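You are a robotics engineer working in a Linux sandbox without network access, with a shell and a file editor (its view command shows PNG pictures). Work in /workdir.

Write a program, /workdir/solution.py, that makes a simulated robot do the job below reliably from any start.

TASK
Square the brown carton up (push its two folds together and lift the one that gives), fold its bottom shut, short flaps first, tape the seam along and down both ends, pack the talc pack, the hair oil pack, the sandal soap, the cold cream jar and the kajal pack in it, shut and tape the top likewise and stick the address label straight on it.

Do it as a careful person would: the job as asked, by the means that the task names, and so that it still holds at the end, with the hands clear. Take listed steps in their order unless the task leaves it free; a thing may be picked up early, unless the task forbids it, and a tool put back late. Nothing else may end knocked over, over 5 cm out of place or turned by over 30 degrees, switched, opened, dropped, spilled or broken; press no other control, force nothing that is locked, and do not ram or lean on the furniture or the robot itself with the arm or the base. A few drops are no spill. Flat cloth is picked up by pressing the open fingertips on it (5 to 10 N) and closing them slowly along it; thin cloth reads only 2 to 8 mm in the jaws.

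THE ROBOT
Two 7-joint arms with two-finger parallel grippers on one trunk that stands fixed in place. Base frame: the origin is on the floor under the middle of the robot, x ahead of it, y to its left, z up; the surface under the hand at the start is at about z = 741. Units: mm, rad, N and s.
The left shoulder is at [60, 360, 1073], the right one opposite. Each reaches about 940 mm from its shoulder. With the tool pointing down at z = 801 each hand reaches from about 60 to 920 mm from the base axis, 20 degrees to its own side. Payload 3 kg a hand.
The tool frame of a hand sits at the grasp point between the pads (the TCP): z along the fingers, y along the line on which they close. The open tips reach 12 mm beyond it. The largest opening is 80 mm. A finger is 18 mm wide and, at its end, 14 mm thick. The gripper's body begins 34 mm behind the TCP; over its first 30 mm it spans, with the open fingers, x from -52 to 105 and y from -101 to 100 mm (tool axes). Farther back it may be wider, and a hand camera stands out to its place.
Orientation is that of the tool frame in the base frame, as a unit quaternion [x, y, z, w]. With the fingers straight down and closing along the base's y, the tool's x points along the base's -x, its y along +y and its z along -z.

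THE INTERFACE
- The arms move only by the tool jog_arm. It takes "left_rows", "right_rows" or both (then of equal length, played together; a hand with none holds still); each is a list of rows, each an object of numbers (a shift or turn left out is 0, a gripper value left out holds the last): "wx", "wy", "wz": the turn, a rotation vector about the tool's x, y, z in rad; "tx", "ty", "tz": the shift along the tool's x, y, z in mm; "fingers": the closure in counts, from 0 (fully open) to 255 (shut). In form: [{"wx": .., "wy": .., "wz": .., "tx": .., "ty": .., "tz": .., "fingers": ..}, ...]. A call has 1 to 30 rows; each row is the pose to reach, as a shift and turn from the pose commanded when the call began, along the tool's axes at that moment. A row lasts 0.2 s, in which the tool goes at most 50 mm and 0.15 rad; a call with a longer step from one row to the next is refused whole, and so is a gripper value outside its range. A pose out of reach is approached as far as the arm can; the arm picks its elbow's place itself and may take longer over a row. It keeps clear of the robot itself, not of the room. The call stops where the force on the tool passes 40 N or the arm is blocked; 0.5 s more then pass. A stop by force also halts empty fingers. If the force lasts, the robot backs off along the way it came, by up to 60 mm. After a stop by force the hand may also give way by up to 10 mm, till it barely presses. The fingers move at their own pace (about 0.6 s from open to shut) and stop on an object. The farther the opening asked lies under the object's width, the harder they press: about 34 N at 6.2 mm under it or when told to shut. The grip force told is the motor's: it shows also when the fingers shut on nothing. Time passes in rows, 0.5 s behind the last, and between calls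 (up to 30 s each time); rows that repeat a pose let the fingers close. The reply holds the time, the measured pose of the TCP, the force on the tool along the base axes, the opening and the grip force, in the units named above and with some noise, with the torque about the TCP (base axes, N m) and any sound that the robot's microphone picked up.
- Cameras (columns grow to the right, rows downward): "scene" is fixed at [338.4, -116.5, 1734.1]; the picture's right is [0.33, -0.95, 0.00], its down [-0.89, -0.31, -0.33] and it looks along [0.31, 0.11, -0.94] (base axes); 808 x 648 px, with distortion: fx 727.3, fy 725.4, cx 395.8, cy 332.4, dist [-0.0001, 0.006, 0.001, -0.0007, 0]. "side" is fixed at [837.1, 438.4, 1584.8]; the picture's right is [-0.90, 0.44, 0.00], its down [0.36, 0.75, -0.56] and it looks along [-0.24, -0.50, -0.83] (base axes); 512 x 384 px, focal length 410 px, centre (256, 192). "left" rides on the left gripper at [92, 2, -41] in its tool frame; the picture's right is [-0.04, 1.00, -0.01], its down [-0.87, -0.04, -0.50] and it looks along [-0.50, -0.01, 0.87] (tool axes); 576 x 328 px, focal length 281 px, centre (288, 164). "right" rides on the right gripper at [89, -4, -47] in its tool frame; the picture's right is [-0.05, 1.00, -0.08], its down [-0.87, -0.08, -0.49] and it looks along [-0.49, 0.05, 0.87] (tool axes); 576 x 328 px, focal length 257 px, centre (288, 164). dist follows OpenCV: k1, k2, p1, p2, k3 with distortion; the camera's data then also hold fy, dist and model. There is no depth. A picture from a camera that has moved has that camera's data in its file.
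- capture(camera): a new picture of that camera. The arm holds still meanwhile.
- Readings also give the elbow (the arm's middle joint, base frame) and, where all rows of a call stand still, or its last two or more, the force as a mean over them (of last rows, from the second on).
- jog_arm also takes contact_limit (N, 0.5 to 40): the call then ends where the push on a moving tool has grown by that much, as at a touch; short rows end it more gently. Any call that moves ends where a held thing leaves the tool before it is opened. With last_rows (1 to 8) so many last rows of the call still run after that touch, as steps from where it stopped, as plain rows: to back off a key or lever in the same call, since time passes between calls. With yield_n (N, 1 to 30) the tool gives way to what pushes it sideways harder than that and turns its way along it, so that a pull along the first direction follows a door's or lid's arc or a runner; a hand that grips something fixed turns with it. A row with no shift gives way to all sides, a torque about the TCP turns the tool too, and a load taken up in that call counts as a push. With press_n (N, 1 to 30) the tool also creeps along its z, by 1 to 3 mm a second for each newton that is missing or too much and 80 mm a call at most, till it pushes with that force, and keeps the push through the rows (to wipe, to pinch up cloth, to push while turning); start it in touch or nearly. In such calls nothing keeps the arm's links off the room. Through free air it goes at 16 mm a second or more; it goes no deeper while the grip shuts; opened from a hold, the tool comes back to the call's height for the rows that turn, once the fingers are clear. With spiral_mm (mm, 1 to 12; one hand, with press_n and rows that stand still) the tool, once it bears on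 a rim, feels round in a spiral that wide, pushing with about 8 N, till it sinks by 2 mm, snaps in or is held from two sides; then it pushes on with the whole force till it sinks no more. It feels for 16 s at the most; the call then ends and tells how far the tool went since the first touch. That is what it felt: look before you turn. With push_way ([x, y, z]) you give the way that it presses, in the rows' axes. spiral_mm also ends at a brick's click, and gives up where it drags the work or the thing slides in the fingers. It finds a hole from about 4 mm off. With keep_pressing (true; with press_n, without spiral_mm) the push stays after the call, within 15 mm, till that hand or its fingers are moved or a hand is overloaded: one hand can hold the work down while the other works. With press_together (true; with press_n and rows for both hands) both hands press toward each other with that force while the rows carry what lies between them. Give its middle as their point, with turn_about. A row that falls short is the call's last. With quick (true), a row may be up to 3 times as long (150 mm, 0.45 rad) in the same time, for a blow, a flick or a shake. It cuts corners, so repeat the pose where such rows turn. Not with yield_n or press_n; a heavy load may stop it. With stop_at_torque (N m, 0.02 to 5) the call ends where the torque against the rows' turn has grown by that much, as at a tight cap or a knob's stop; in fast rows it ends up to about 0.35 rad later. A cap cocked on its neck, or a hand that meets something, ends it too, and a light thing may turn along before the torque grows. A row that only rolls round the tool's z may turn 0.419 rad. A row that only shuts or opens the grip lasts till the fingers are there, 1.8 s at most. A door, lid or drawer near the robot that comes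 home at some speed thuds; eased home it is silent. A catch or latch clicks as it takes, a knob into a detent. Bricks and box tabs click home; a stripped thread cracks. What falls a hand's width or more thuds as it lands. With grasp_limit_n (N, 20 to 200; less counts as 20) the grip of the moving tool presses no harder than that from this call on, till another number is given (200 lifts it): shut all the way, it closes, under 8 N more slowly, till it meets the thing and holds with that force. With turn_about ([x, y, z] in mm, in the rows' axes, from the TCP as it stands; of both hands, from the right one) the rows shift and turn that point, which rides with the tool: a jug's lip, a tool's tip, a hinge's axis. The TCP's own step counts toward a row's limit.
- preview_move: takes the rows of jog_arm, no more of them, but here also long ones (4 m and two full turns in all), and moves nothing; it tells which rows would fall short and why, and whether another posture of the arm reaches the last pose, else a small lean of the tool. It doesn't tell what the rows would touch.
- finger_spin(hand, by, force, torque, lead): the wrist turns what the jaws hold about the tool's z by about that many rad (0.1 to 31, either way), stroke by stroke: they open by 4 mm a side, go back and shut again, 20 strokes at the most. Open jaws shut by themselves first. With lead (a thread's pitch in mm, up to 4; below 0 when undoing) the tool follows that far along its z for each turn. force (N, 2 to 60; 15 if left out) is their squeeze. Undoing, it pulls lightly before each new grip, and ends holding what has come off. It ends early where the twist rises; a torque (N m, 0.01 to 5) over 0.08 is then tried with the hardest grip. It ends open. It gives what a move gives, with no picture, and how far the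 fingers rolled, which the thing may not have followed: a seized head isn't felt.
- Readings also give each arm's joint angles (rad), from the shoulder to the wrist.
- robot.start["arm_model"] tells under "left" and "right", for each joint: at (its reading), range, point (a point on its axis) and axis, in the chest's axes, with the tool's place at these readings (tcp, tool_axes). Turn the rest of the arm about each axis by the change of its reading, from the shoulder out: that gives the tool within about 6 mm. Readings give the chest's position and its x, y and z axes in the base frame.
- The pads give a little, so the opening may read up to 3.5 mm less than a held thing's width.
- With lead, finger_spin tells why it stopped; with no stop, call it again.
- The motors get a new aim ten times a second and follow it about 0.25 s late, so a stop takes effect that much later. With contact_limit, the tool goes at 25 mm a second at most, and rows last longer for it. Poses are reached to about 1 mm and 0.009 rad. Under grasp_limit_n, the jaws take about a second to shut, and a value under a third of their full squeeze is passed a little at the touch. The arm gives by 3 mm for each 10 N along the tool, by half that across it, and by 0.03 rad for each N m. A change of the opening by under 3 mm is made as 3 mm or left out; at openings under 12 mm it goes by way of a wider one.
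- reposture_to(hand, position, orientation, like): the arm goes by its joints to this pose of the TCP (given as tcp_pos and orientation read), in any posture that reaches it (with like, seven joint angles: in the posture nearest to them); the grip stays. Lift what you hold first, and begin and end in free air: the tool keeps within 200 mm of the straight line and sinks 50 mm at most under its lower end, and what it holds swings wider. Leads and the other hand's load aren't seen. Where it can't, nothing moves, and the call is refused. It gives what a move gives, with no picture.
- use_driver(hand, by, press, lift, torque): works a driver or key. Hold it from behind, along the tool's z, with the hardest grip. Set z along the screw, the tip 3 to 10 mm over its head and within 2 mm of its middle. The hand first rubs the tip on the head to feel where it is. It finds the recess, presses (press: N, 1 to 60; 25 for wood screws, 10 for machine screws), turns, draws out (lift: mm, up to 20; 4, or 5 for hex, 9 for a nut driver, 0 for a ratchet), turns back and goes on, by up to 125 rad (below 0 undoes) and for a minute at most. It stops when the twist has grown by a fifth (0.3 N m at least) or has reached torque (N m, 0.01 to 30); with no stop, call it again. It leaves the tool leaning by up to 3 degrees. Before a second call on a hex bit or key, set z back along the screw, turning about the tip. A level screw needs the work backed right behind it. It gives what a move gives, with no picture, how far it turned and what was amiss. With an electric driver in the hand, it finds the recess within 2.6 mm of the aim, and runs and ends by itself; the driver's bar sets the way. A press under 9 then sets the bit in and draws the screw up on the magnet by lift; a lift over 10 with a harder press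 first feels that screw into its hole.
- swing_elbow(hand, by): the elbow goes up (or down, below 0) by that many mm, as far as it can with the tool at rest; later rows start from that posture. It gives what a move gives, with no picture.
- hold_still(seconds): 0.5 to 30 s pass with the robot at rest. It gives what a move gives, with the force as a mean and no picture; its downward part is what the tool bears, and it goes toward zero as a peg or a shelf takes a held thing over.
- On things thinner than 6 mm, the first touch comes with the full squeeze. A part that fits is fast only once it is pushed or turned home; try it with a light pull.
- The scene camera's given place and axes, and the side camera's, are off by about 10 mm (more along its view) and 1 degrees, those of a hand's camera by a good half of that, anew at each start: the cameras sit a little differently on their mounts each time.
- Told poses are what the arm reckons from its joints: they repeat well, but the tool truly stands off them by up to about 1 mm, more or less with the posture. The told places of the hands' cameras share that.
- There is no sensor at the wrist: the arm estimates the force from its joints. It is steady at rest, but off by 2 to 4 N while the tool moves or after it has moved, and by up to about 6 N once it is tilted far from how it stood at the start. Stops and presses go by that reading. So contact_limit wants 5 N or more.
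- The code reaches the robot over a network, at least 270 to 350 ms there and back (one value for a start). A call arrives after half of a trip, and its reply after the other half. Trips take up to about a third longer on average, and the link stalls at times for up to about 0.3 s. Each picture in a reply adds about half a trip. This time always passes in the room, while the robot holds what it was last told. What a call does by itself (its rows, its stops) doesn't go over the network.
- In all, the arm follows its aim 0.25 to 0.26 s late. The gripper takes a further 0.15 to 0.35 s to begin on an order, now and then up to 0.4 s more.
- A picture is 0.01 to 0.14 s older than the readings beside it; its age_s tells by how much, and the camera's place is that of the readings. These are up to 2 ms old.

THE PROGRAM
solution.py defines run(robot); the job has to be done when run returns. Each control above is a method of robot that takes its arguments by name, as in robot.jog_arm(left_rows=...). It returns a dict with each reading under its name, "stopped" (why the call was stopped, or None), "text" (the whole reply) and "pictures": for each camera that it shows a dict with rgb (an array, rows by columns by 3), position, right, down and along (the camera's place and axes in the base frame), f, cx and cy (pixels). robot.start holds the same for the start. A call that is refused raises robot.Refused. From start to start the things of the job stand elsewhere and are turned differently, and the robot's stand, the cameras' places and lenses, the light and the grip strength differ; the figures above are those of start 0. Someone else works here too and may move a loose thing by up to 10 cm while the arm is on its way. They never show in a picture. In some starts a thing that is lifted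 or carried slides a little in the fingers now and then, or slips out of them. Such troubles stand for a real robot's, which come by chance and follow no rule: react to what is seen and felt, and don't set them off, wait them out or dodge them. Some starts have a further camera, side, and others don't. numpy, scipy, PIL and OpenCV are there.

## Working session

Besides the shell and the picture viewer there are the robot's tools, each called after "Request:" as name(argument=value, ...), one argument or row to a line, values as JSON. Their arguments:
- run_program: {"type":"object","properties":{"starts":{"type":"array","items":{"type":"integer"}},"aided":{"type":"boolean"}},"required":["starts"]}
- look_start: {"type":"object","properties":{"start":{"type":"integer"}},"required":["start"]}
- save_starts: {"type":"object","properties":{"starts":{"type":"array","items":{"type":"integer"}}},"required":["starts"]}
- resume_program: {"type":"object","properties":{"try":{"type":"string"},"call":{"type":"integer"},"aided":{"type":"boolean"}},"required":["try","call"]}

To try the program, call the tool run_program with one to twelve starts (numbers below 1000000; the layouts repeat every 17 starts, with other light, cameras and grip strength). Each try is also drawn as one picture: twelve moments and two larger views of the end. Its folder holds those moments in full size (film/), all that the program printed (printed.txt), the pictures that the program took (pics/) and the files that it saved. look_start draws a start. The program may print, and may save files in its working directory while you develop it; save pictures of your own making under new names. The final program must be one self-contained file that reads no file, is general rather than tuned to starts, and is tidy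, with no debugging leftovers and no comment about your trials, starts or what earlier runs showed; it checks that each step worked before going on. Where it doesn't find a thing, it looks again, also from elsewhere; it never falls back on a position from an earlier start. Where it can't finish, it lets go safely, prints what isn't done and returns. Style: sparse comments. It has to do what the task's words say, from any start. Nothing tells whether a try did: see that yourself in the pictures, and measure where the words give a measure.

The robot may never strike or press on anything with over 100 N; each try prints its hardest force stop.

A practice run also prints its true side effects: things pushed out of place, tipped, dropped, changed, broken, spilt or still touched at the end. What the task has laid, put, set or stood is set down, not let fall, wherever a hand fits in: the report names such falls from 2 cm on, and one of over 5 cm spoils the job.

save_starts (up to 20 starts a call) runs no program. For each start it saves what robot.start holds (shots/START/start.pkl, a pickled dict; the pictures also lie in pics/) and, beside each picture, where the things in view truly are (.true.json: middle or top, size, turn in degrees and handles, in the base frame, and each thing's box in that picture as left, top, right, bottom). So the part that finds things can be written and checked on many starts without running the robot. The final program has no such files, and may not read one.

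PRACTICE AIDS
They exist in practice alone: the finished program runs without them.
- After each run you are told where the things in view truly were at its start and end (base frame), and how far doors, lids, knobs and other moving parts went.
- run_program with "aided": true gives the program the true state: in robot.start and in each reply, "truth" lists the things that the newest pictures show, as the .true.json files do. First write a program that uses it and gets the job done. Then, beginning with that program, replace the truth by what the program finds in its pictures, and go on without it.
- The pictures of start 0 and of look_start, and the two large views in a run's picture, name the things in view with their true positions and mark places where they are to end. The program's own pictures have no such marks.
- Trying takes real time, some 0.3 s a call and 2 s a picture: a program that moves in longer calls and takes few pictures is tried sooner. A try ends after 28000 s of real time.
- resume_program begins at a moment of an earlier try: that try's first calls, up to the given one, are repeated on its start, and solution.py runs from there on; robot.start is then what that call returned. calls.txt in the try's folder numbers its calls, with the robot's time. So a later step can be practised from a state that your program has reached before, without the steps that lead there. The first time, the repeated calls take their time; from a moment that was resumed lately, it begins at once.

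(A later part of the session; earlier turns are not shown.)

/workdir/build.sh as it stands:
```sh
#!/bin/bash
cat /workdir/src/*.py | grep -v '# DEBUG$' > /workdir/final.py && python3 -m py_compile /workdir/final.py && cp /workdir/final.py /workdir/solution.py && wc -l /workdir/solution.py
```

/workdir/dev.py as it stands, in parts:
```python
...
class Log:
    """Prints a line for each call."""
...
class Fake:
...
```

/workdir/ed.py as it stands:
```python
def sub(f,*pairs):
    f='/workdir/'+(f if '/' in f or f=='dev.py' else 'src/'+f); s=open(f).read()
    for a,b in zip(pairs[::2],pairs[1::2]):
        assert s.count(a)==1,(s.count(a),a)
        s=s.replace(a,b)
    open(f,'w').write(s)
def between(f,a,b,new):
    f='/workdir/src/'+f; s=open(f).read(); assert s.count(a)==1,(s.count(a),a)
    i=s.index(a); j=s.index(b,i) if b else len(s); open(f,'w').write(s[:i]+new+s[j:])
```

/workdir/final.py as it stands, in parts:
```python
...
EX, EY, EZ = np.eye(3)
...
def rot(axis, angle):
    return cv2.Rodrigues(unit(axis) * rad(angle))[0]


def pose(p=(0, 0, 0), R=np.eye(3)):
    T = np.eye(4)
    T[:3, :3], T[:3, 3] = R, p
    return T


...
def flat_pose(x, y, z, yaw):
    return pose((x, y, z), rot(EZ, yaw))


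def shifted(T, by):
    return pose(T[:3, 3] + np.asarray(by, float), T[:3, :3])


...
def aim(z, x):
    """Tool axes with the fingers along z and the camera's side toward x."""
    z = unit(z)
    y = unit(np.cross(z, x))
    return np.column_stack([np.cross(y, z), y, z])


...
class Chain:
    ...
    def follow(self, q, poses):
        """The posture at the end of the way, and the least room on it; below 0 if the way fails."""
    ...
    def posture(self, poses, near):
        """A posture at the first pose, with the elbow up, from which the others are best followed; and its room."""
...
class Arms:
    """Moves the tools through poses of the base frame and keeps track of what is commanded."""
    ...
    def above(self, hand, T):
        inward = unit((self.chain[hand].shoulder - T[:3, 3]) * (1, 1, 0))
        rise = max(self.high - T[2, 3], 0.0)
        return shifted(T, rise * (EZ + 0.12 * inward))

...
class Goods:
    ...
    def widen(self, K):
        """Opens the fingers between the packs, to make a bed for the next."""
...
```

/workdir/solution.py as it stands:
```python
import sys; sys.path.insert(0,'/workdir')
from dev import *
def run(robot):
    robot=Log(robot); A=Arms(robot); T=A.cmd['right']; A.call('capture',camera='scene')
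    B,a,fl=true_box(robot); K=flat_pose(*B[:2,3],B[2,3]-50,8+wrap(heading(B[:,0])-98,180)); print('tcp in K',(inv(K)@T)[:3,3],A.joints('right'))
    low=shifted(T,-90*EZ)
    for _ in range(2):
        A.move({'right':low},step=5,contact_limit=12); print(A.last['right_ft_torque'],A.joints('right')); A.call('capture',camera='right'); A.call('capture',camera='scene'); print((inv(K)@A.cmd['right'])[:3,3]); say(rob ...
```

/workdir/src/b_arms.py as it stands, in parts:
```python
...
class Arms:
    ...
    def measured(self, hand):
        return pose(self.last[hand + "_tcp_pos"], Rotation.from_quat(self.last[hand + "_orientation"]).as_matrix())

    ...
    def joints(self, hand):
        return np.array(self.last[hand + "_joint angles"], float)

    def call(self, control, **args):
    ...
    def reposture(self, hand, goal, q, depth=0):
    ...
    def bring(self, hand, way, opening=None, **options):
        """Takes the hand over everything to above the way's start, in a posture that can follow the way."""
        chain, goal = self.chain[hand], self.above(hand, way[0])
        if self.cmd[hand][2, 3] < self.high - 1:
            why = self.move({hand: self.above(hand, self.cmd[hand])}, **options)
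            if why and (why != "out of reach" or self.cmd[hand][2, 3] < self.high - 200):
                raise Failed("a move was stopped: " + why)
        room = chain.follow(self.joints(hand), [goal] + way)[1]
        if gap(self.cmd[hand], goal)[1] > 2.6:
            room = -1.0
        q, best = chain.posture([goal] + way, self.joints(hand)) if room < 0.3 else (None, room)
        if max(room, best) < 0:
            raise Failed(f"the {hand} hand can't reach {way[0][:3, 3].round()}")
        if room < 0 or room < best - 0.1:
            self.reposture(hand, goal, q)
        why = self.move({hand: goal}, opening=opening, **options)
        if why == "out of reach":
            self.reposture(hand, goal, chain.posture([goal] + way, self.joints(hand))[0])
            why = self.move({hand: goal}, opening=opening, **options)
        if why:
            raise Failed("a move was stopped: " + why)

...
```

```bash
cd /workdir && ./build.sh && cat > exp/w537b.py <<'EOF'
import sys; sys.path.insert(0,'/workdir')
from dev import *
np.set_printoptions(precision=2)
A=Arms(Fake(0)); C=A.chain['right']; A.high=742+315; K=flat_pose(661.3,-280.7,742,6.4)
low = K @ pose((8, 5, 47), rot(EY, -22) @ aim(-EZ, EX)); top=A.above('right',low)
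for q in ([-1.7,0.1,1.8,2.3,-0.2,0.5,-3.],[-1.72,0.06,1.84,2.3,-0.2,0.5,-3.],[-1.5,0.1,1.6,2.3,-0.2,0.5,-3.],[-1.955,-0.25,2.129,2.323,0.524,0.337,-3.496]):
    q=np.array(q); print('from',q)
    for z in (268,180,90,0):
        print('  ',z,*C.follow(q,[top,shifted(low,z*EZ) if z<260 else top]))
    print('  best',*C.posture([top,low],q))
EOF
python3 exp/w537b.py
```

```text
1862 /workdir/solution.py
from [-1.7  0.1  1.8  2.3 -0.2  0.5 -3. ]
   268 [-1.71  0.12  1.86  2.27 -0.23  0.53 -2.95] 0.4129236389941868
   180 [-2.11 -0.32  2.27  2.21  0.55  0.38 -3.5 ] 0
   90 [-2.48 -0.45  2.69  2.2   0.7   0.2  -3.63] 0
   0 [-2.62 -0.65  2.86  2.11  0.75  0.08 -3.65] -15.793923362711016
  best [-1.48  0.4   1.66  2.24 -0.69  0.65 -2.64] 0.27984349985854096
from [-1.72  0.06  1.84  2.3  -0.2   0.5  -3.  ]
   268 [-1.72  0.11  1.87  2.27 -0.22  0.52 -2.95] 0.41240297191890707
   180 [-2.11 -0.32  2.27  2.21  0.55  0.38 -3.5 ] 0
   90 [-2.48 -0.45  2.69  2.2   0.7   0.2  -3.63] 0
   0 [-2.62 -0.65  2.86  2.11  0.75  0.08 -3.65] -15.79392336271207
  best [-1.48  0.4   1.66  2.24 -0.69  0.65 -2.64] 0.27984349985854096
from [-1.5  0.1  1.6  2.3 -0.2  0.5 -3. ]
   268 [-1.7   0.12  1.84  2.27 -0.24  0.53 -2.94] 0.4135739714074408
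   180 [-2.11 -0.32  2.26  2.21  0.55  0.39 -3.5 ] 0
   90 [-2.48 -0.45  2.69  2.2   0.7   0.2  -3.63] 0
   0 [-2.62 -0.65  2.86  2.11  0.75  0.08 -3.65] -15.793923362710476
  best [-1.48  0.4   1.66  2.24 -0.69  0.65 -2.64] 0.27984349985854096
from [-1.96 -0.25  2.13  2.32  0.52  0.34 -3.5 ]
   268 [-1.62  0.16  1.77  2.27 -0.32  0.54 -2.89] 0.16809445481034196
   180 [-0.83  0.36  0.96  2.19 -0.68  0.42 -2.63] 0.16809445481034196
   90 [-0.58  0.51  0.65  2.16 -0.98  0.29 -2.4 ] 0.16809445481034196
   0 [-0.37  0.69  0.39  2.05 -1.26  0.17 -2.14] 0.16809445481034196
  best [-1.48  0.4   1.66  2.24 -0.69  0.65 -2.64] 0.27984349985854096
```

```bash
cd /workdir && python3 - <<'EOF'
from ed import *
sub('src/b_arms.py','''        if why == "out of reach":
            self.reposture(hand, goal, chain.posture''','''        if why == "out of reach" or not why and chain.follow(self.joints(hand), way)[1] < 0:
            self.reposture(hand, goal, chain.posture''')
EOF
cat > exp/w537.py <<'EOF'
import sys; sys.path.insert(0,'/workdir')
from dev import *
def run(robot):
    robot=Log(robot,1); J=Job(robot); A=J.arms; A.high=742+315; K=flat_pose(661.3,-280.7,742,6.4); call=A.call
    def c(n,**k): r=call(n,**k); print(n,A.measured('right')[2,3],A.joints('right')); return r
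    A.call=c; J.goods.widen(K); A.call('capture',camera='right')
EOF
cp exp/w537.py solution.py
```

```text
(no output)
```

Request:
resume_program(
  try="122_start537",
  call=421,
)

```text
start 537: the program ran to its end; ended at 959 s after 10 calls; force stops 0; side effects: none; picture: runs/125_start537/film.png
truly, at the start (base frame, mm): brown carton middle [721.0, -199.0, 744.0], turned -64.0 degrees; talc pack middle [601.0, 55.0, 757.0], turned 178.0 degrees; brown carton inside top [683.0, -218.0, 820.0], turned -64.0 degrees; hair oil pack middle [744.0, 24.0, 760.0], turned -99.0 degrees; sandal soap middle [639.0, -43.0, 755.0], turned -102.0 degrees; cold cream jar middle [717.0, 139.0, 759.0], turned -98.0 degrees; kajal pack middle [878.0, 26.0, 752.0], turned -158.0 degrees; address label middle [817.0, 159.0, 817.0], turned -75.0 degrees; brown carton left bottom flap middle [631.0, -203.0, 750.0], turned to 0.0 degrees (shut 90.0, open 0.0); brown carton front bottom flap middle [643.0, -237.0, 744.0], turned to 0.0 degrees (shut 90.0, open 0.0); brown carton back bottom flap middle [707.0, -372.0, 753.0], turned to 0.0 degrees (shut 90.0, open 0.0); brown carton left wall middle [706.0, -168.0, 750.0], turned to 2.0 degrees (shut 90.0, open 0.0); brown carton back wall middle [785.0, -335.0, 753.0], turned to 178.0 degrees (shut 90.0, open 0.0); brown carton left top flap middle [780.0, -132.0, 750.0], turned to 0.0 degrees (shut 90.0, open 0.0); brown carton front top flap middle [799.0, -162.0, 744.0], turned to 0.0 degrees (shut 90.0, open 0.0); label feeder middle [842.0, 166.0, 779.0], turned -75.0 degrees
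truly, at the end (base frame, mm): brown carton middle [737.0, -271.0, 792.0], turned -84.0 degrees; talc pack middle [674.0, -348.0, 764.0], turned -174.0 degrees; brown carton inside top [661.0, -280.0, 750.0], turned -84.0 degrees; hair oil pack middle [660.0, -207.0, 767.0], turned -173.0 degrees; sandal soap middle [621.0, 139.0, 755.0], turned 0.0 degrees; cold cream jar middle [717.0, 139.0, 759.0], turned -98.0 degrees; kajal pack middle [737.0, 21.0, 752.0], turned -155.0 degrees; address label middle [817.0, 159.0, 817.0], turned -75.0 degrees; brown carton front top flap middle [759.0, -268.0, 871.0], turned to -34.7 degrees (shut 90.0, open 0.0); brown carton back top flap middle [563.0, -293.0, 871.0], turned to -35.0 degrees (shut 90.0, open 0.0); brown carton left top flap middle [646.0, -148.0, 868.0], turned to -34.2 degrees (shut 90.0, open 0.0); brown carton right top flap middle [677.0, -413.0, 868.0], turned to -33.5 degrees (shut 90.0, open 0.0); brown carton back wall middle [585.0, -290.0, 792.0], turned to 90.9 degrees (shut 90.0, open 0.0); brown carton left wall middle [648.0, -169.0, 792.0], turned to 89.1 degrees (shut 90.0, open 0.0); brown carton right wall middle [674.0, -392.0, 792.0], turned to 89.1 degrees (shut 90.0, open 0.0); brown carton front bottom flap middle [700.0, -275.0, 744.0], turned to 90.1 degrees (shut 90.0, open 0.0)
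truly, parts that move: brown carton left bottom flap turns from 90 (shut) to 0 (open) degrees: 0 at the start, 0 to 100.9 on the way, 89.8 at the end; brown carton front bottom flap turns from 90 (shut) to 0 (open) degrees: 0 at the start, 0 to 90.3 on the way, 90.1 at the end; brown carton back bottom flap turns from 90 (shut) to 0 (open) degrees: 0 at the start, 0 to 90.3 on the way, 90.1 at the end; brown carton left wall turns from 90 (shut) to 0 (open) degrees: 2 at the start, 2 to 132.2 on the way, 89.1 at the end; brown carton back wall turns from 90 (shut) to 0 (open) degrees: 178 at the start, 47.8 to 178 on the way, 90.9 at the end; brown carton left top flap turns from 90 (shut) to 0 (open) degrees: 0 at the start, -34.2 to 0 on the way, -34.2 at the end; brown carton front top flap turns from 90 (shut) to 0 (open) degrees: 0 at the start, -34.8 to 4.9 on the way, -34.7 at the end; brown carton back top flap turns from 90 (shut) to 0 (open) degrees: 0 at the start, -35.1 to 5.6 on the way, -35 at the end
jog_arm 1057.0 [-1.3  0.3  1.4  2.2  0.   0.5 -3.1]
jog_arm 1057.2 [-1.7  0.1  1.9  2.3 -0.2  0.5 -3. ]
reposture_to 1056.4 [-1.5  0.4  1.7  2.2 -0.7  0.7 -2.6]
jog_arm 1056.6 [-1.5  0.4  1.7  2.2 -0.7  0.7 -2.6]
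jog_arm 878.3 [-0.8  0.6  0.9  2.1 -1.2  0.4 -2.3]
jog_arm 789.0 [-0.6  0.8  0.7  2.  -1.5  0.3 -2.1]
jog_arm 789.3 [-0.6  0.8  0.7  2.  -1.5  0.3 -2.1]
jog_arm 789.3 [-0.6  0.8  0.7  2.  -1.5  0.3 -2.1]
jog_arm 968.8 [-1.   0.5  1.1  2.2 -0.9  0.5 -2.5]
capture 968.8 [-1.   0.5  1.1  2.2 -0.9  0.5 -2.5]
```

```bash
cd /workdir && ./build.sh && cp solution.py v/final_126.py && (python3 -m pyflakes solution.py 2>&1 | head); grep -n '#' solution.py; grep -n 'print(\|open(\|truth\|pickle\|imwrite' solution.py; sed -n 1,40p solution.py; python3 - <<'EOF'
import ast,re
s=open('/workdir/solution.py').read(); t=ast.parse(s)
names=[n.name for n in ast.walk(t) if isinstance(n,(ast.FunctionDef,ast.ClassDef))]+[x.id for n in t.body if isinstance(n,ast.Assign) for tg in n.targets for x in ast.walk(tg) if isinstance(x,ast.Name)]
print('unused:',[n for n in set(names) if len(re.findall(r'\b'+n+r'\b',s))<2], 'longest line',max(map(len,s.splitlines())))
EOF
```

```text
1862 /workdir/solution.py
python3.13: No module named pyflakes
29:# ---------------------------------------------------------------- geometry
198:# ---------------------------------------------------------------- arms
378:# ---------------------------------------------------------------- pictures
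379:# A colour is log(red / green) + 1j * log(blue / green), counted from the table's.
591:# ---------------------------------------------------------------- shapes
643:# ---------------------------------------------------------------- the carton
644:# A carton's frame lies on the table under its middle, y along its length. Lying, its opening faces along x.
765:            # The right finger has to bear on the upper layer alone: lower, the carton lifts as a plate; higher, it slips.
802:            # The first push is a little off centre, against the way in which the untaped walls tend to fold.
929:# ---------------------------------------------------------------- the tape gun
930:# Its frame lies in the middle of the handle, x toward the head, z up as it lies.
938:STRIP = 18  # The tape is heard to rip once for each 19 mm.
1094:            if self.laid == k:  # Two rips may sound as one.
1119:# ---------------------------------------------------------------- the goods
1364:# ---------------------------------------------------------------- seeing
1635:# ---------------------------------------------------------------- the job
634:    def footprint(self):
1179:            points = spot.footprint()
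1221:        least, far = min(clearance(thing.footprint(), others), 9) - 1, max(thing.footprint()[:, 0].max(), FARTHEST)
1227:                swept = [Block(T, thing.size).footprint() for T in way]
1280:                if clearance(np.vstack(swept + [Block(T, thing.size).footprint() for T in way]), self.plan.others(name)) > 10:
1315:            if clearance(self.loose[other].footprint(), [around]) < 0 and self.move(other, barred + [around]):
1321:            inside = [n for n, b in self.loose.items() if clearance(b.footprint(), zone) < 0]
1837:                print(f"Letting go: {trouble}.")
1849:                print(f"Trying to {what}: {trouble}.")
1858:        print("Not done: " + "; ".join(self.amiss) + "." if self.amiss else "The parcel is packed, taped and labelled.")
import re
from itertools import combinations, product

import cv2
import numpy as np
from scipy import ndimage
from scipy.optimize import least_squares
from scipy.spatial.transform import Rotation

HANDS = ("left", "right")
EX, EY, EZ = np.eye(3)
rad, deg = np.radians, np.degrees
SIDES = tuple(zip(HANDS, (1, -1)))
TABLE = 741.0


class Failed(Exception):
    pass


class Unseen(Failed):
    pass


class Beyond(Failed):
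    pass


# ---------------------------------------------------------------- geometry

def unit(v):
    v = np.asarray(v, float)
    return v / np.linalg.norm(v)


def sin(angle):
    return np.sin(rad(angle))


def cos(angle):
unused: ['turn_about'] longest line 154
```

Request:
run_program(
  starts=[546,547,548,549,550,7013,23457,58120,104730,350001,612348,987654],
)

```text
start 546: the program ran to its end; ended at 1664 s after 735 calls; force stops 0; side effects: none; picture: runs/126_start546/film.png
truly, at the start (base frame, mm): brown carton middle [727.0, -17.0, 732.0], turned -100.0 degrees; talc pack middle [886.0, 201.0, 744.0], turned -164.0 degrees; brown carton inside top [685.0, -10.0, 809.0], turned -100.0 degrees; hair oil pack middle [556.0, 155.0, 747.0], turned -70.0 degrees; sandal soap middle [542.0, 331.0, 743.0], turned 0.0 degrees; cold cream jar middle [632.0, 384.0, 748.0], turned 25.0 degrees; kajal pack middle [672.0, 253.0, 740.0], turned 150.0 degrees; address label middle [774.0, 313.0, 805.0], turned -83.0 degrees; brown carton back bottom flap middle [616.0, -150.0, 741.0], turned to 0.0 degrees (shut 90.0, open 0.0); brown carton front bottom flap middle [642.0, -3.0, 732.0], turned to 0.0 degrees (shut 90.0, open 0.0); brown carton left bottom flap middle [652.0, 31.0, 739.0], turned to 0.0 degrees (shut 90.0, open 0.0); brown carton back wall middle [701.0, -165.0, 741.0], turned to 178.0 degrees (shut 90.0, open 0.0); brown carton left wall middle [733.0, 17.0, 739.0], turned to 2.0 degrees (shut 90.0, open 0.0); brown carton back top flap middle [786.0, -180.0, 741.0], turned to 0.0 degrees (shut 90.0, open 0.0); brown carton front top flap middle [812.0, -32.0, 732.0], turned to 0.0 degrees (shut 90.0, open 0.0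); label feeder middle [800.0, 316.0, 768.0], turned -83.0 degrees
truly, at the end (base frame, mm): brown carton middle [655.0, -123.0, 780.0], turned -9.0 degrees; talc pack middle [714.0, -210.0, 752.0], turned -97.0 degrees; brown carton inside top [643.0, -199.0, 738.0], turned -9.0 degrees; hair oil pack middle [577.0, -183.0, 754.0], turned -101.0 degrees; sandal soap middle [640.0, -195.0, 746.0], turned 80.0 degrees; cold cream jar middle [638.0, -188.0, 777.0], turned 44.0 degrees; kajal pack middle [702.0, -209.0, 775.0], turned -101.0 degrees; address label middle [651.0, -167.0, 830.0], turned -99.0 degrees; brown carton back top flap middle [638.0, -237.0, 828.0], turned to 90.2 degrees (shut 90.0, open 0.0); brown carton back wall middle [632.0, -275.0, 780.0], turned to 90.9 degrees (shut 90.0, open 0.0); brown carton left top flap middle [571.0, -186.0, 825.0], turned to 89.9 degrees (shut 90.0, open 0.0)
truly, parts that move: brown carton back bottom flap turns from 90 (shut) to 0 (open) degrees: 0 at the start, 0 to 90.3 on the way, 90 at the end; brown carton front bottom flap turns from 90 (shut) to 0 (open) degrees: 0 at the start, 0 to 90.3 on the way, 90 at the end; brown carton left bottom flap turns from 90 (shut) to 0 (open) degrees: 0 at the start, 0 to 102.8 on the way, 89.7 at the end; brown carton back wall turns from 90 (shut) to 0 (open) degrees: 178 at the start, 48.4 to 178 on the way, 90.9 at the end; brown carton left wall turns from 90 (shut) to 0 (open) degrees: 2 at the start, 2 to 131.6 on the way, 89.1 at the end; brown carton back top flap turns from 90 (shut) to 0 (open) degrees: 0 at the start, -44 to 90.3 on the way, 90.2 at the end; brown carton front top flap turns from 90 (shut) to 0 (open) degrees: 0 at the start, -35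 to 90.3 on the way, 90.2 at the end; brown carton left top flap turns from 90 (shut) to 0 (open) degrees: 0 at the start, -34 to 101.1 on the way, 89.9 at the end
Trying to pack the sandal soap: the left hand has missed its hold.
Trying to pack the sandal soap: what the right hand held has slipped out.
The parcel is packed, taped and labelled.

start 547: the program ran to its end; ended at 1579 s after 673 calls; force stops 0; side effects: none; picture: runs/126_start547/film.png
truly, at the start (base frame, mm): brown carton middle [694.0, -178.0, 748.0], turned -99.0 degrees; talc pack middle [885.0, -43.0, 761.0], turned 102.0 degrees; brown carton inside top [652.0, -172.0, 825.0], turned -99.0 degrees; hair oil pack middle [642.0, 95.0, 764.0], turned -75.0 degrees; sandal soap middle [745.0, 52.0, 760.0], turned 32.0 degrees; cold cream jar middle [572.0, 109.0, 763.0], turned -142.0 degrees; kajal pack middle [554.0, -25.0, 756.0], turned -102.0 degrees; address label middle [851.0, 180.0, 822.0], turned -93.0 degrees; brown carton back bottom flap middle [586.0, -313.0, 757.0], turned to 0.0 degrees (shut 90.0, open 0.0); brown carton front bottom flap middle [609.0, -165.0, 748.0], turned to 0.0 degrees (shut 90.0, open 0.0); brown carton right bottom flap middle [584.0, -348.0, 751.0], turned to -0.0 degrees (shut 90.0, open 0.0); brown carton left bottom flap middle [618.0, -131.0, 755.0], turned to 0.0 degrees (shut 90.0, open 0.0); brown carton back wall middle [671.0, -326.0, 757.0], turned to 178.0 degrees (shut 90.0, open 0.0); label feeder middle [877.0, 178.0, 784.0], turned -93.0 degrees; brown carton right wall middle [665.0, -361.0, 751.0], turned to 2.0 degrees (shut 90.0, open 0.0); brown carton left wall middle [699.0, -144.0, 755.0], turned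 to 2.0 degrees (shut 90.0, open 0.0)
truly, at the end (base frame, mm): brown carton middle [653.0, -163.0, 796.0], turned -9.0 degrees; talc pack middle [712.0, -248.0, 768.0], turned -101.0 degrees; brown carton inside top [641.0, -239.0, 754.0], turned -9.0 degrees; hair oil pack middle [574.0, -215.0, 771.0], turned -100.0 degrees; sandal soap middle [636.0, -229.0, 763.0], turned 81.0 degrees; cold cream jar middle [635.0, -226.0, 793.0], turned -64.0 degrees; kajal pack middle [699.0, -245.0, 792.0], turned -100.0 degrees; address label middle [645.0, -208.0, 847.0], turned -98.0 degrees; brown carton back top flap middle [636.0, -277.0, 845.0], turned to 90.2 degrees (shut 90.0, open 0.0); brown carton left top flap middle [569.0, -228.0, 841.0], turned to 89.9 degrees (shut 90.0, open 0.0); brown carton back wall middle [630.0, -315.0, 797.0], turned to 90.2 degrees (shut 90.0, open 0.0); brown carton left wall middle [531.0, -222.0, 797.0], turned to 89.8 degrees (shut 90.0, open 0.0)
truly, parts that move: brown carton back bottom flap turns from 90 (shut) to 0 (open) degrees: 0 at the start, 0 to 90.3 on the way, 90 at the end; brown carton front bottom flap turns from 90 (shut) to 0 (open) degrees: 0 at the start, 0 to 90.3 on the way, 90 at the end; brown carton right bottom flap turns from 90 (shut) to 0 (open) degrees: -0 at the start, -0 to 102.7 on the way, 89.7 at the end; brown carton left bottom flap turns from 90 (shut) to 0 (open) degrees: 0 at the start, 0 to 100.1 on the way, 89.7 at the end; brown carton back wall turns from 90 (shut) to 0 (open) degrees: 178 at the start, 47.4 to 178 on the way, 90.2 at the end; brown carton right wall turns from 90 (shut) to 0 (open) degrees: 2 at the start, 2 to 132.6 on the way, 89.8 at the end; brown carton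 left wall turns from 90 (shut) to 0 (open) degrees: 2 at the start, 2 to 101.6 on the way, 89.8 at the end; brown carton left top flap turns from 90 (shut) to 0 (open) degrees: 0 at the start, -34.6 to 100.9 on the way, 89.9 at the end
The parcel is packed, taped and labelled.

start 548: the program ran to its end; ended at 1607 s after 690 calls; force stops 0; side effects: none; picture: runs/126_start548/film.png
truly, at the start (base frame, mm): brown carton middle [670.0, -121.0, 737.0], turned -79.0 degrees; talc pack middle [907.0, 118.0, 749.0], turned -110.0 degrees; brown carton inside top [628.0, -128.0, 813.0], turned -79.0 degrees; hair oil pack middle [716.0, 118.0, 752.0], turned 161.0 degrees; sandal soap middle [595.0, 196.0, 748.0], turned 97.0 degrees; cold cream jar middle [675.0, 288.0, 751.0], turned -22.0 degrees; kajal pack middle [595.0, 92.0, 745.0], turned -94.0 degrees; address label middle [817.0, 278.0, 810.0], turned -76.0 degrees; brown carton back bottom flap middle [613.0, -284.0, 746.0], turned to 0.0 degrees (shut 90.0, open 0.0); brown carton back wall middle [698.0, -268.0, 746.0], turned to 178.0 degrees (shut 90.0, open 0.0); brown carton front bottom flap middle [585.0, -137.0, 737.0], turned to 0.0 degrees (shut 90.0, open 0.0); brown carton left bottom flap middle [582.0, -101.0, 743.0], turned to 0.0 degrees (shut 90.0, open 0.0); label feeder middle [842.0, 284.0, 772.0], turned -76.0 degrees; brown carton left wall middle [663.0, -86.0, 743.0], turned to 2.0 degrees (shut 90.0, open 0.0); brown carton back top flap middle [782.0, -252.0, 746.0], turned to 0.0 degrees (shut 90.0, open 0.0); brown carton front top flap middle [755.0, -104.0, 737.0], turned to 0.0 degrees (shut 90.0, open 0.0)
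truly, at the end (base frame, mm): brown carton middle [657.0, -164.0, 785.0], turned -9.0 degrees; talc pack middle [716.0, -248.0, 756.0], turned -101.0 degrees; brown carton inside top [645.0, -240.0, 743.0], turned -9.0 degrees; hair oil pack middle [579.0, -216.0, 759.0], turned -101.0 degrees; sandal soap middle [643.0, -229.0, 751.0], turned 80.0 degrees; cold cream jar middle [641.0, -225.0, 780.0], turned 16.0 degrees; kajal pack middle [705.0, -245.0, 780.0], turned 79.0 degrees; address label middle [649.0, -208.0, 835.0], turned -99.0 degrees; brown carton back top flap middle [640.0, -278.0, 833.0], turned to 90.2 degrees (shut 90.0, open 0.0); brown carton left top flap middle [572.0, -228.0, 829.0], turned to 89.9 degrees (shut 90.0, open 0.0); brown carton back wall middle [634.0, -316.0, 785.0], turned to 90.4 degrees (shut 90.0, open 0.0); brown carton left wall middle [535.0, -222.0, 785.0], turned to 89.6 degrees (shut 90.0, open 0.0)
truly, parts that move: brown carton back bottom flap turns from 90 (shut) to 0 (open) degrees: 0 at the start, 0 to 90.3 on the way, 90 at the end; brown carton back wall turns from 90 (shut) to 0 (open) degrees: 178 at the start, 48.2 to 178 on the way, 90.4 at the end; brown carton front bottom flap turns from 90 (shut) to 0 (open) degrees: 0 at the start, 0 to 90.3 on the way, 90 at the end; brown carton left bottom flap turns from 90 (shut) to 0 (open) degrees: 0 at the start, 0 to 99.5 on the way, 89.7 at the end; brown carton left wall turns from 90 (shut) to 0 (open) degrees: 2 at the start, 2 to 131.8 on the way, 89.6 at the end; brown carton back top flap turns from 90 (shut) to 0 (open) degrees: 0 at the start, -42.4 to 90.3 on the way, 90.2 at the end; brown carton front top flap turns from 90 (shut) to 0 (open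) degrees: 0 at the start, -34.6 to 90.3 on the way, 90.2 at the end; brown carton left top flap turns from 90 (shut) to 0 (open) degrees: 0 at the start, -33.5 to 100.9 on the way, 89.9 at the end
The parcel is packed, taped and labelled.

start 549: the program ran to its end; ended at 1650 s after 737 calls; force stops 0; side effects: none; picture: runs/126_start549/film.png
truly, at the start (base frame, mm): brown carton middle [691.0, -49.0, 737.0], turned -92.0 degrees; talc pack middle [832.0, 181.0, 750.0], turned 18.0 degrees; brown carton inside top [649.0, -48.0, 814.0], turned -92.0 degrees; hair oil pack middle [704.0, 165.0, 753.0], turned -66.0 degrees; sandal soap middle [546.0, 186.0, 749.0], turned -97.0 degrees; cold cream jar middle [554.0, 363.0, 751.0], turned -12.0 degrees; kajal pack middle [608.0, 247.0, 745.0], turned 86.0 degrees; address label middle [777.0, 316.0, 810.0], turned -80.0 degrees; brown carton back wall middle [687.0, -199.0, 746.0], turned to 178.0 degrees (shut 90.0, open 0.0); brown carton left wall middle [692.0, -14.0, 743.0], turned to 2.0 degrees (shut 90.0, open 0.0); brown carton back bottom flap middle [601.0, -196.0, 746.0], turned to 0.0 degrees (shut 90.0, open 0.0); brown carton front bottom flap middle [605.0, -47.0, 737.0], turned to 0.0 degrees (shut 90.0, open 0.0); brown carton back top flap middle [773.0, -202.0, 746.0], turned to 0.0 degrees (shut 90.0, open 0.0); brown carton left bottom flap middle [610.0, -12.0, 743.0], turned to 0.0 degrees (shut 90.0, open 0.0); brown carton front top flap middle [778.0, -52.0, 737.0], turned to 0.0 degrees (shut 90.0, open 0.0); brown carton left top flap middle [775.0, -16.0, 743.0], turned to 0.0 degrees (shut 90.0, open 0.0)
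truly, at the end (base frame, mm): brown carton middle [651.0, -138.0, 785.0], turned -9.0 degrees; brown carton inside top [640.0, -214.0, 743.0], turned -9.0 degrees; hair oil pack middle [573.0, -197.0, 760.0], turned -100.0 degrees; sandal soap middle [639.0, -204.0, 752.0], turned -100.0 degrees; cold cream jar middle [637.0, -210.0, 781.0], turned 8.0 degrees; kajal pack middle [700.0, -220.0, 782.0], turned 80.0 degrees; address label middle [648.0, -182.0, 835.0], turned -99.0 degrees; brown carton back top flap middle [638.0, -252.0, 833.0], turned to 90.2 degrees (shut 90.0, open 0.0); brown carton back wall middle [632.0, -290.0, 785.0], turned to 91.6 degrees (shut 90.0, open 0.0); brown carton left top flap middle [569.0, -202.0, 829.0], turned to 89.9 degrees (shut 90.0, open 0.0); brown carton left wall middle [531.0, -197.0, 785.0], turned to 88.4 degrees (shut 90.0, open 0.0)
truly, parts that move: brown carton back wall turns from 90 (shut) to 0 (open) degrees: 178 at the start, 47.7 to 178 on the way, 91.6 at the end; brown carton left wall turns from 90 (shut) to 0 (open) degrees: 2 at the start, 2 to 132.3 on the way, 88.4 at the end; brown carton back bottom flap turns from 90 (shut) to 0 (open) degrees: 0 at the start, 0 to 90.3 on the way, 90 at the end; brown carton front bottom flap turns from 90 (shut) to 0 (open) degrees: 0 at the start, 0 to 90.3 on the way, 90 at the end; brown carton back top flap turns from 90 (shut) to 0 (open) degrees: 0 at the start, -44.7 to 90.3 on the way, 90.2 at the end; brown carton left bottom flap turns from 90 (shut) to 0 (open) degrees: 0 at the start, 0 to 103.2 on the way, 89.7 at the end; brown carton front top flap turns from 90 (shut) to 0 (open) degrees: 0 at the start, -35.5 to 90.3 on the way, 90.2 at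 the end; brown carton left top flap turns from 90 (shut) to 0 (open) degrees: 0 at the start, -34.9 to 104.8 on the way, 89.9 at the end
Trying to pack the talc pack: the right hand has missed its hold.
The parcel is packed, taped and labelled.

start 550: the program ran to its end; ended at 1591 s after 706 calls; force stops 0; side effects: none; picture: runs/126_start550/film.png
truly, at the start (base frame, mm): brown carton middle [712.0, -253.0, 750.0], turned -102.0 degrees; talc pack middle [635.0, -51.0, 763.0], turned 162.0 degrees; brown carton inside top [671.0, -244.0, 826.0], turned -102.0 degrees; hair oil pack middle [575.0, 127.0, 766.0], turned 88.0 degrees; sandal soap middle [745.0, 47.0, 761.0], turned -21.0 degrees; cold cream jar middle [652.0, 173.0, 766.0], turned -170.0 degrees; kajal pack middle [853.0, -47.0, 758.0], turned 43.0 degrees; address label middle [857.0, 103.0, 823.0], turned -79.0 degrees; brown carton back bottom flap middle [597.0, -382.0, 759.0], turned to 0.0 degrees (shut 90.0, open 0.0); label feeder middle [883.0, 108.0, 785.0], turned -79.0 degrees; brown carton back wall middle [682.0, -400.0, 759.0], turned to 178.0 degrees (shut 90.0, open 0.0); brown carton front bottom flap middle [628.0, -235.0, 750.0], turned to 0.0 degrees (shut 90.0, open 0.0); brown carton right wall middle [675.0, -434.0, 752.0], turned to 2.0 degrees (shut 90.0, open 0.0); brown carton left bottom flap middle [639.0, -202.0, 756.0], turned to 0.0 degrees (shut 90.0, open 0.0); brown carton left wall middle [719.0, -218.0, 756.0], turned to 2.0 degrees (shut 90.0, open 0.0); brown carton back top flap middle [766.0, -417.0, 759.0], turned to 0.0 degrees (shut 90.0, open 0.0)
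truly, at the end (base frame, mm): brown carton middle [655.0, -165.0, 798.0], turned -9.0 degrees; talc pack middle [711.0, -251.0, 770.0], turned -101.0 degrees; brown carton inside top [643.0, -240.0, 756.0], turned -9.0 degrees; sandal soap middle [635.0, -230.0, 765.0], turned 79.0 degrees; cold cream jar middle [634.0, -228.0, 797.0], turned -133.0 degrees; kajal pack middle [701.0, -247.0, 796.0], turned 78.0 degrees; address label middle [650.0, -208.0, 848.0], turned -99.0 degrees; brown carton back top flap middle [637.0, -279.0, 846.0], turned to 90.2 degrees (shut 90.0, open 0.0); brown carton left top flap middle [570.0, -229.0, 842.0], turned to 89.9 degrees (shut 90.0, open 0.0); brown carton back wall middle [631.0, -317.0, 798.0], turned to 90.3 degrees (shut 90.0, open 0.0); brown carton left wall middle [532.0, -223.0, 798.0], turned to 89.7 degrees (shut 90.0, open 0.0)
truly, parts that move: brown carton back bottom flap turns from 90 (shut) to 0 (open) degrees: 0 at the start, 0 to 90.3 on the way, 90 at the end; brown carton back wall turns from 90 (shut) to 0 (open) degrees: 178 at the start, 48.1 to 178 on the way, 90.3 at the end; brown carton front bottom flap turns from 90 (shut) to 0 (open) degrees: 0 at the start, 0 to 90.3 on the way, 90 at the end; brown carton right wall turns from 90 (shut) to 0 (open) degrees: 2 at the start, 2 to 131.9 on the way, 89.7 at the end; brown carton left bottom flap turns from 90 (shut) to 0 (open) degrees: 0 at the start, 0 to 101.3 on the way, 89.7 at the end; brown carton left wall turns from 90 (shut) to 0 (open) degrees: 2 at the start, 2 to 131.9 on the way, 89.7 at the end; brown carton back top flap turns from 90 (shut) to 0 (open) degrees: 0 at the start, -43.2 to 90.3 on the way, 90.2 at the end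; brown carton left top flap turns from 90 (shut) to 0 (open) degrees: 0 at the start, -34.2 to 102.1 on the way, 89.9 at the end
Trying to pack the kajal pack: the right hand has missed its hold.
The parcel is packed, taped and labelled.

start 7013: the program ran to its end; ended at 1672 s after 713 calls; force stops 0; side effects: none; picture: runs/126_start7013/film.png
truly, at the start (base frame, mm): brown carton middle [776.0, -249.0, 747.0], turned -113.0 degrees; talc pack middle [752.0, 20.0, 760.0], turned 51.0 degrees; brown carton inside top [737.0, -232.0, 824.0], turned -113.0 degrees; hair oil pack middle [631.0, 12.0, 763.0], turned 12.0 degrees; sandal soap middle [868.0, -15.0, 758.0], turned -178.0 degrees; cold cream jar middle [755.0, -89.0, 763.0], turned 119.0 degrees; kajal pack middle [729.0, 224.0, 755.0], turned 92.0 degrees; address label middle [868.0, 95.0, 820.0], turned -69.0 degrees; brown carton back bottom flap middle [638.0, -354.0, 756.0], turned to 0.0 degrees (shut 90.0, open 0.0); label feeder middle [892.0, 104.0, 783.0], turned -69.0 degrees; brown carton right bottom flap middle [628.0, -388.0, 750.0], turned to -0.0 degrees (shut 90.0, open 0.0); brown carton front bottom flap middle [696.0, -215.0, 747.0], turned to 0.0 degrees (shut 90.0, open 0.0); brown carton left bottom flap middle [713.0, -184.0, 754.0], turned to 0.0 degrees (shut 90.0, open 0.0); brown carton back wall middle [718.0, -387.0, 756.0], turned to 178.0 degrees (shut 90.0, open 0.0); brown carton right wall middle [704.0, -420.0, 750.0], turned to 2.0 degrees (shut 90.0, open 0.0)
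truly, at the end (base frame, mm): brown carton middle [653.0, -164.0, 795.0], turned -8.0 degrees; talc pack middle [716.0, -255.0, 767.0], turned 82.0 degrees; brown carton inside top [642.0, -240.0, 753.0], turned -8.0 degrees; hair oil pack middle [576.0, -224.0, 770.0], turned 79.0 degrees; sandal soap middle [639.0, -233.0, 762.0], turned -99.0 degrees; cold cream jar middle [636.0, -230.0, 793.0], turned 178.0 degrees; kajal pack middle [703.0, -248.0, 791.0], turned 79.0 degrees; address label middle [647.0, -206.0, 845.0], turned -98.0 degrees; brown carton back top flap middle [637.0, -278.0, 843.0], turned to 90.2 degrees (shut 90.0, open 0.0); brown carton left top flap middle [570.0, -229.0, 840.0], turned to 89.9 degrees (shut 90.0, open 0.0); brown carton back wall middle [632.0, -316.0, 795.0], turned to 90.4 degrees (shut 90.0, open 0.0); brown carton left wall middle [532.0, -224.0, 795.0], turned to 89.6 degrees (shut 90.0, open 0.0)
truly, parts that move: brown carton back bottom flap turns from 90 (shut) to 0 (open) degrees: 0 at the start, 0 to 90.3 on the way, 90 at the end; brown carton right bottom flap turns from 90 (shut) to 0 (open) degrees: -0 at the start, -0 to 101.8 on the way, 89.7 at the end; brown carton front bottom flap turns from 90 (shut) to 0 (open) degrees: 0 at the start, 0 to 90.3 on the way, 90 at the end; brown carton left bottom flap turns from 90 (shut) to 0 (open) degrees: 0 at the start, 0 to 100.4 on the way, 89.7 at the end; brown carton back wall turns from 90 (shut) to 0 (open) degrees: 178 at the start, 47.8 to 178 on the way, 90.4 at the end; brown carton right wall turns from 90 (shut) to 0 (open) degrees: 2 at the start, 2 to 132.2 on the way, 89.6 at the end; brown carton left wall turns from 90 (shut) to 0 (open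) degrees: 2 at the start, 2 to 100 on the way, 89.6 at the end; brown carton left top flap turns from 90 (shut) to 0 (open) degrees: 0 at the start, -33.7 to 101.9 on the way, 89.9 at the end
Trying to square the carton up: the right hand has missed its hold.
The parcel is packed, taped and labelled.

start 23457: the program ran to its end; ended at 551 s after 221 calls; force stops 0; side effects: none; picture: runs/126_start23457/film.png
truly, at the start (base frame, mm): brown carton middle [717.0, -241.0, 734.0], turned -99.0 degrees; talc pack middle [871.0, -22.0, 749.0], turned 4.0 degrees; brown carton inside top [675.0, -234.0, 811.0], turned -99.0 degrees; hair oil pack middle [681.0, -21.0, 752.0], turned 75.0 degrees; sandal soap middle [763.0, -19.0, 747.0], turned -100.0 degrees; cold cream jar middle [623.0, 105.0, 750.0], turned -47.0 degrees; kajal pack middle [699.0, 149.0, 743.0], turned 87.0 degrees; address label middle [790.0, 111.0, 808.0], turned -88.0 degrees; label feeder middle [816.0, 112.0, 770.0], turned -88.0 degrees; brown carton back bottom flap middle [608.0, -374.0, 743.0], turned to 0.0 degrees (shut 90.0, open 0.0); brown carton back wall middle [693.0, -388.0, 743.0], turned to 178.0 degrees (shut 90.0, open 0.0); brown carton front bottom flap middle [632.0, -227.0, 734.0], turned to 0.0 degrees (shut 90.0, open 0.0); brown carton left bottom flap middle [641.0, -193.0, 741.0], turned to 0.0 degrees (shut 90.0, open 0.0); brown carton left wall middle [723.0, -206.0, 741.0], turned to 2.0 degrees (shut 90.0, open 0.0); brown carton back top flap middle [778.0, -402.0, 743.0], turned to 0.0 degrees (shut 90.0, open 0.0); brown carton front top flap middle [802.0, -255.0, 734.0], turned to 0.0 degrees (shut 90.0, open 0.0)
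truly, at the end (base frame, mm): brown carton middle [664.0, -244.0, 734.0], turned -85.0 degrees; talc pack middle [618.0, 242.0, 749.0], turned 0.0 degrees; brown carton inside top [622.0, -248.0, 811.0], turned -85.0 degrees; hair oil pack middle [760.0, 261.0, 752.0], turned -25.0 degrees; sandal soap middle [765.0, 0.0, 747.0], turned -95.0 degrees; cold cream jar middle [679.0, 160.0, 750.0], turned -47.0 degrees; kajal pack middle [648.0, 25.0, 743.0], turned 87.0 degrees; address label middle [790.0, 111.0, 808.0], turned -88.0 degrees; brown carton back bottom flap middle [591.0, -401.0, 743.0], turned to 0.0 degrees (shut 90.0, open 0.0); brown carton back wall middle [677.0, -394.0, 743.0], turned to 178.0 degrees (shut 90.0, open 0.0)
truly, parts that move: brown carton back bottom flap turns from 90 (shut) to 0 (open) degrees: 0 at the start, 0 to 0 on the way, 0 at the end; brown carton back wall turns from 90 (shut) to 0 (open) degrees: 178 at the start, 178 to 178 on the way, 178 at the end; brown carton front bottom flap turns from 90 (shut) to 0 (open) degrees: 0 at the start, 0 to 0 on the way, 0 at the end; brown carton left bottom flap turns from 90 (shut) to 0 (open) degrees: 0 at the start, 0 to 0 on the way, 0 at the end; brown carton left wall turns from 90 (shut) to 0 (open) degrees: 2 at the start, 2 to 2 on the way, 2 at the end; brown carton back top flap turns from 90 (shut) to 0 (open) degrees: 0 at the start, 0 to 0 on the way, 0 at the end; brown carton front top flap turns from 90 (shut) to 0 (open) degrees: 0 at the start, 0 to 0 on the way, 0 at the end; brown carton left top flap turns from 90 (shut) to 0 (open) degrees: 0 at the start, 0 to 0 on the way, 0 at the end
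Trying to square the carton up: no hand gets at the sandal soap.
Trying to square the carton up: no hand gets at the sandal soap.
Trying to square the carton up: no hand gets at the sandal soap.
Trying to square the carton up: no hand gets at the sandal soap.
Not done: square the carton up; stand it bottom up; fold the bottom shut; tape the bottom; turn the carton over; spread the long flaps; turn the carton round; spread the short flaps; pack the talc pack; pack the hair oil pack; pack the sandal soap; pack the cold cream jar; pack the kajal pack; raise the long flaps; fold the top shut; tape the top; stick the label on; press the label down; put the tape gun back.

start 58120: the program ran to its end; ended at 1669 s after 749 calls; force stops 0; side effects: none; picture: runs/126_start58120/film.png
truly, at the start (base frame, mm): brown carton middle [717.0, -241.0, 734.0], turned -99.0 degrees; talc pack middle [871.0, -22.0, 749.0], turned 4.0 degrees; brown carton inside top [675.0, -234.0, 811.0], turned -99.0 degrees; hair oil pack middle [681.0, -21.0, 752.0], turned 75.0 degrees; sandal soap middle [763.0, -19.0, 747.0], turned -100.0 degrees; cold cream jar middle [623.0, 105.0, 750.0], turned -47.0 degrees; kajal pack middle [699.0, 149.0, 743.0], turned 87.0 degrees; address label middle [790.0, 111.0, 808.0], turned -88.0 degrees; brown carton back bottom flap middle [608.0, -374.0, 743.0], turned to 0.0 degrees (shut 90.0, open 0.0); brown carton right bottom flap middle [606.0, -410.0, 737.0], turned to -0.0 degrees (shut 90.0, open 0.0); brown carton front bottom flap middle [632.0, -227.0, 734.0], turned to 0.0 degrees (shut 90.0, open 0.0); brown carton left bottom flap middle [641.0, -193.0, 741.0], turned to 0.0 degrees (shut 90.0, open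 0.0); label feeder middle [816.0, 112.0, 770.0], turned -88.0 degrees; brown carton back wall middle [693.0, -388.0, 743.0], turned to 178.0 degrees (shut 90.0, open 0.0); brown carton left wall middle [723.0, -206.0, 741.0], turned to 2.0 degrees (shut 90.0, open 0.0); brown carton back top flap middle [778.0, -402.0, 743.0], turned to 0.0 degrees (shut 90.0, open 0.0)
truly, at the end (base frame, mm): brown carton middle [656.0, -164.0, 782.0], turned -9.0 degrees; talc pack middle [718.0, -250.0, 756.0], turned 79.0 degrees; brown carton inside top [643.0, -240.0, 740.0], turned -9.0 degrees; hair oil pack middle [575.0, -215.0, 759.0], turned -102.0 degrees; sandal soap middle [642.0, -231.0, 750.0], turned -100.0 degrees; cold cream jar middle [641.0, -227.0, 782.0], turned 31.0 degrees; kajal pack middle [702.0, -246.0, 782.0], turned 79.0 degrees; address label middle [652.0, -209.0, 832.0], turned -99.0 degrees; brown carton back top flap middle [639.0, -278.0, 830.0], turned to 90.2 degrees (shut 90.0, open 0.0); brown carton left top flap middle [572.0, -228.0, 827.0], turned to 89.9 degrees (shut 90.0, open 0.0); brown carton back wall middle [633.0, -316.0, 782.0], turned to 91.0 degrees (shut 90.0, open 0.0); brown carton left wall middle [534.0, -222.0, 782.0], turned to 89.0 degrees (shut 90.0, open 0.0)
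truly, parts that move: brown carton back bottom flap turns from 90 (shut) to 0 (open) degrees: 0 at the start, 0 to 90.3 on the way, 90 at the end; brown carton right bottom flap turns from 90 (shut) to 0 (open) degrees: -0 at the start, -0 to 103.2 on the way, 89.7 at the end; brown carton front bottom flap turns from 90 (shut) to 0 (open) degrees: 0 at the start, 0 to 90.3 on the way, 90 at the end; brown carton left bottom flap turns from 90 (shut) to 0 (open) degrees: 0 at the start, 0 to 101.7 on the way, 89.7 at the end; brown carton back wall turns from 90 (shut) to 0 (open) degrees: 178 at the start, 47.9 to 178 on the way, 91 at the end; brown carton left wall turns from 90 (shut) to 0 (open) degrees: 2 at the start, 2 to 132.1 on the way, 89 at the end; brown carton back top flap turns from 90 (shut) to 0 (open) degrees: 0 at the start, -44.2 to 90.3 on the way, 90.2 at the end; brown carton left top flap turns from 90 (shut) to 0 (open) degrees: 0 at the start, -34 to 101.3 on the way, 89.9 at the end
The parcel is packed, taped and labelled.

start 104730: the program ran to its end; ended at 323 s after 148 calls; force stops 0; side effects: none; picture: runs/126_start104730/film.png
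truly, at the start (base frame, mm): brown carton middle [721.0, -199.0, 744.0], turned -64.0 degrees; talc pack middle [601.0, 55.0, 757.0], turned 178.0 degrees; brown carton inside top [683.0, -218.0, 820.0], turned -64.0 degrees; hair oil pack middle [744.0, 24.0, 760.0], turned -99.0 degrees; sandal soap middle [639.0, -43.0, 755.0], turned -102.0 degrees; cold cream jar middle [717.0, 139.0, 759.0], turned -98.0 degrees; kajal pack middle [878.0, 26.0, 752.0], turned -158.0 degrees; address label middle [817.0, 159.0, 817.0], turned -75.0 degrees; brown carton left bottom flap middle [631.0, -203.0, 750.0], turned to 0.0 degrees (shut 90.0, open 0.0); brown carton front bottom flap middle [643.0, -237.0, 744.0], turned to 0.0 degrees (shut 90.0, open 0.0); brown carton back bottom flap middle [707.0, -372.0, 753.0], turned to 0.0 degrees (shut 90.0, open 0.0); brown carton left wall middle [706.0, -168.0, 750.0], turned to 2.0 degrees (shut 90.0, open 0.0); brown carton back wall middle [785.0, -335.0, 753.0], turned to 178.0 degrees (shut 90.0, open 0.0); label feeder middle [842.0, 166.0, 779.0], turned -75.0 degrees; brown carton left top flap middle [780.0, -132.0, 750.0], turned to 0.0 degrees (shut 90.0, open 0.0); brown carton front top flap middle [799.0, -162.0, 744.0], turned to 0.0 degrees (shut 90.0, open 0.0)
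truly, at the end (base frame, mm): brown carton middle [657.0, -243.0, 744.0], turned -79.0 degrees; talc pack middle [601.0, 55.0, 757.0], turned 178.0 degrees; brown carton inside top [616.0, -251.0, 820.0], turned -79.0 degrees; hair oil pack middle [599.0, 221.0, 760.0], turned -180.0 degrees; sandal soap middle [618.0, 138.0, 755.0], turned 0.0 degrees; cold cream jar middle [559.0, 300.0, 759.0], turned -98.0 degrees; kajal pack middle [955.0, 63.0, 752.0], turned -159.0 degrees; address label middle [817.0, 159.0, 817.0], turned -75.0 degrees; brown carton back bottom flap middle [602.0, -407.0, 753.0], turned to 0.0 degrees (shut 90.0, open 0.0); brown carton right bottom flap middle [613.0, -440.0, 746.0], turned to -0.0 degrees (shut 90.0, open 0.0); brown carton back wall middle [686.0, -390.0, 753.0], turned to 178.0 degrees (shut 90.0, open 0.0); green nail polish middle [667.0, 723.0, 780.0], turned -75.0 degrees; brown carton front bottom flap middle [572.0, -260.0, 744.0], turned to 0.0 degrees (shut 90.0, open 0.0)
truly, parts that move: brown carton left bottom flap turns from 90 (shut) to 0 (open) degrees: 0 at the start, 0 to 0 on the way, 0 at the end; brown carton front bottom flap turns from 90 (shut) to 0 (open) degrees: 0 at the start, 0 to 0 on the way, 0 at the end; brown carton back bottom flap turns from 90 (shut) to 0 (open) degrees: 0 at the start, 0 to 0 on the way, 0 at the end; brown carton left wall turns from 90 (shut) to 0 (open) degrees: 2 at the start, 2 to 2 on the way, 2 at the end; brown carton back wall turns from 90 (shut) to 0 (open) degrees: 178 at the start, 178 to 178 on the way, 178 at the end; brown carton left top flap turns from 90 (shut) to 0 (open) degrees: 0 at the start, 0 to 0 on the way, 0 at the end; brown carton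 front top flap turns from 90 (shut) to 0 (open) degrees: 0 at the start, 0 to 0 on the way, 0 at the end; brown carton right bottom flap turns from 90 (shut) to 0 (open) degrees: -0 at the start, -0 to -0 on the way, -0 at the end
Trying to square the carton up: no hand gets at the kajal pack.
Trying to square the carton up: no hand gets at the kajal pack.
Trying to square the carton up: no hand gets at the kajal pack.
Trying to square the carton up: no hand gets at the kajal pack.
Not done: square the carton up; stand it bottom up; fold the bottom shut; tape the bottom; turn the carton over; spread the long flaps; turn the carton round; spread the short flaps; pack the talc pack; pack the hair oil pack; pack the sandal soap; pack the cold cream jar; pack the kajal pack; raise the long flaps; fold the top shut; tape the top; stick the label on; press the label down; put the tape gun back.

start 350001: the program ran to its end; ended at 1629 s after 730 calls; force stops 0; side effects: none; picture: runs/126_start350001/film.png
truly, at the start (base frame, mm): brown carton middle [691.0, -49.0, 737.0], turned -92.0 degrees; talc pack middle [832.0, 181.0, 750.0], turned 18.0 degrees; brown carton inside top [649.0, -48.0, 814.0], turned -92.0 degrees; hair oil pack middle [704.0, 165.0, 753.0], turned -66.0 degrees; sandal soap middle [546.0, 186.0, 749.0], turned -97.0 degrees; cold cream jar middle [554.0, 363.0, 751.0], turned -12.0 degrees; kajal pack middle [608.0, 247.0, 745.0], turned 86.0 degrees; address label middle [777.0, 316.0, 810.0], turned -80.0 degrees; brown carton back bottom flap middle [601.0, -196.0, 746.0], turned to 0.0 degrees (shut 90.0, open 0.0); brown carton right bottom flap middle [603.0, -232.0, 740.0], turned to -0.0 degrees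 (shut 90.0, open 0.0); brown carton front bottom flap middle [605.0, -47.0, 737.0], turned to 0.0 degrees (shut 90.0, open 0.0); brown carton left bottom flap middle [610.0, -12.0, 743.0], turned to 0.0 degrees (shut 90.0, open 0.0); brown carton back wall middle [687.0, -199.0, 746.0], turned to 178.0 degrees (shut 90.0, open 0.0); label feeder middle [803.0, 320.0, 773.0], turned -80.0 degrees; brown carton right wall middle [686.0, -234.0, 740.0], turned to 2.0 degrees (shut 90.0, open 0.0); brown carton left wall middle [692.0, -14.0, 743.0], turned to 2.0 degrees (shut 90.0, open 0.0)
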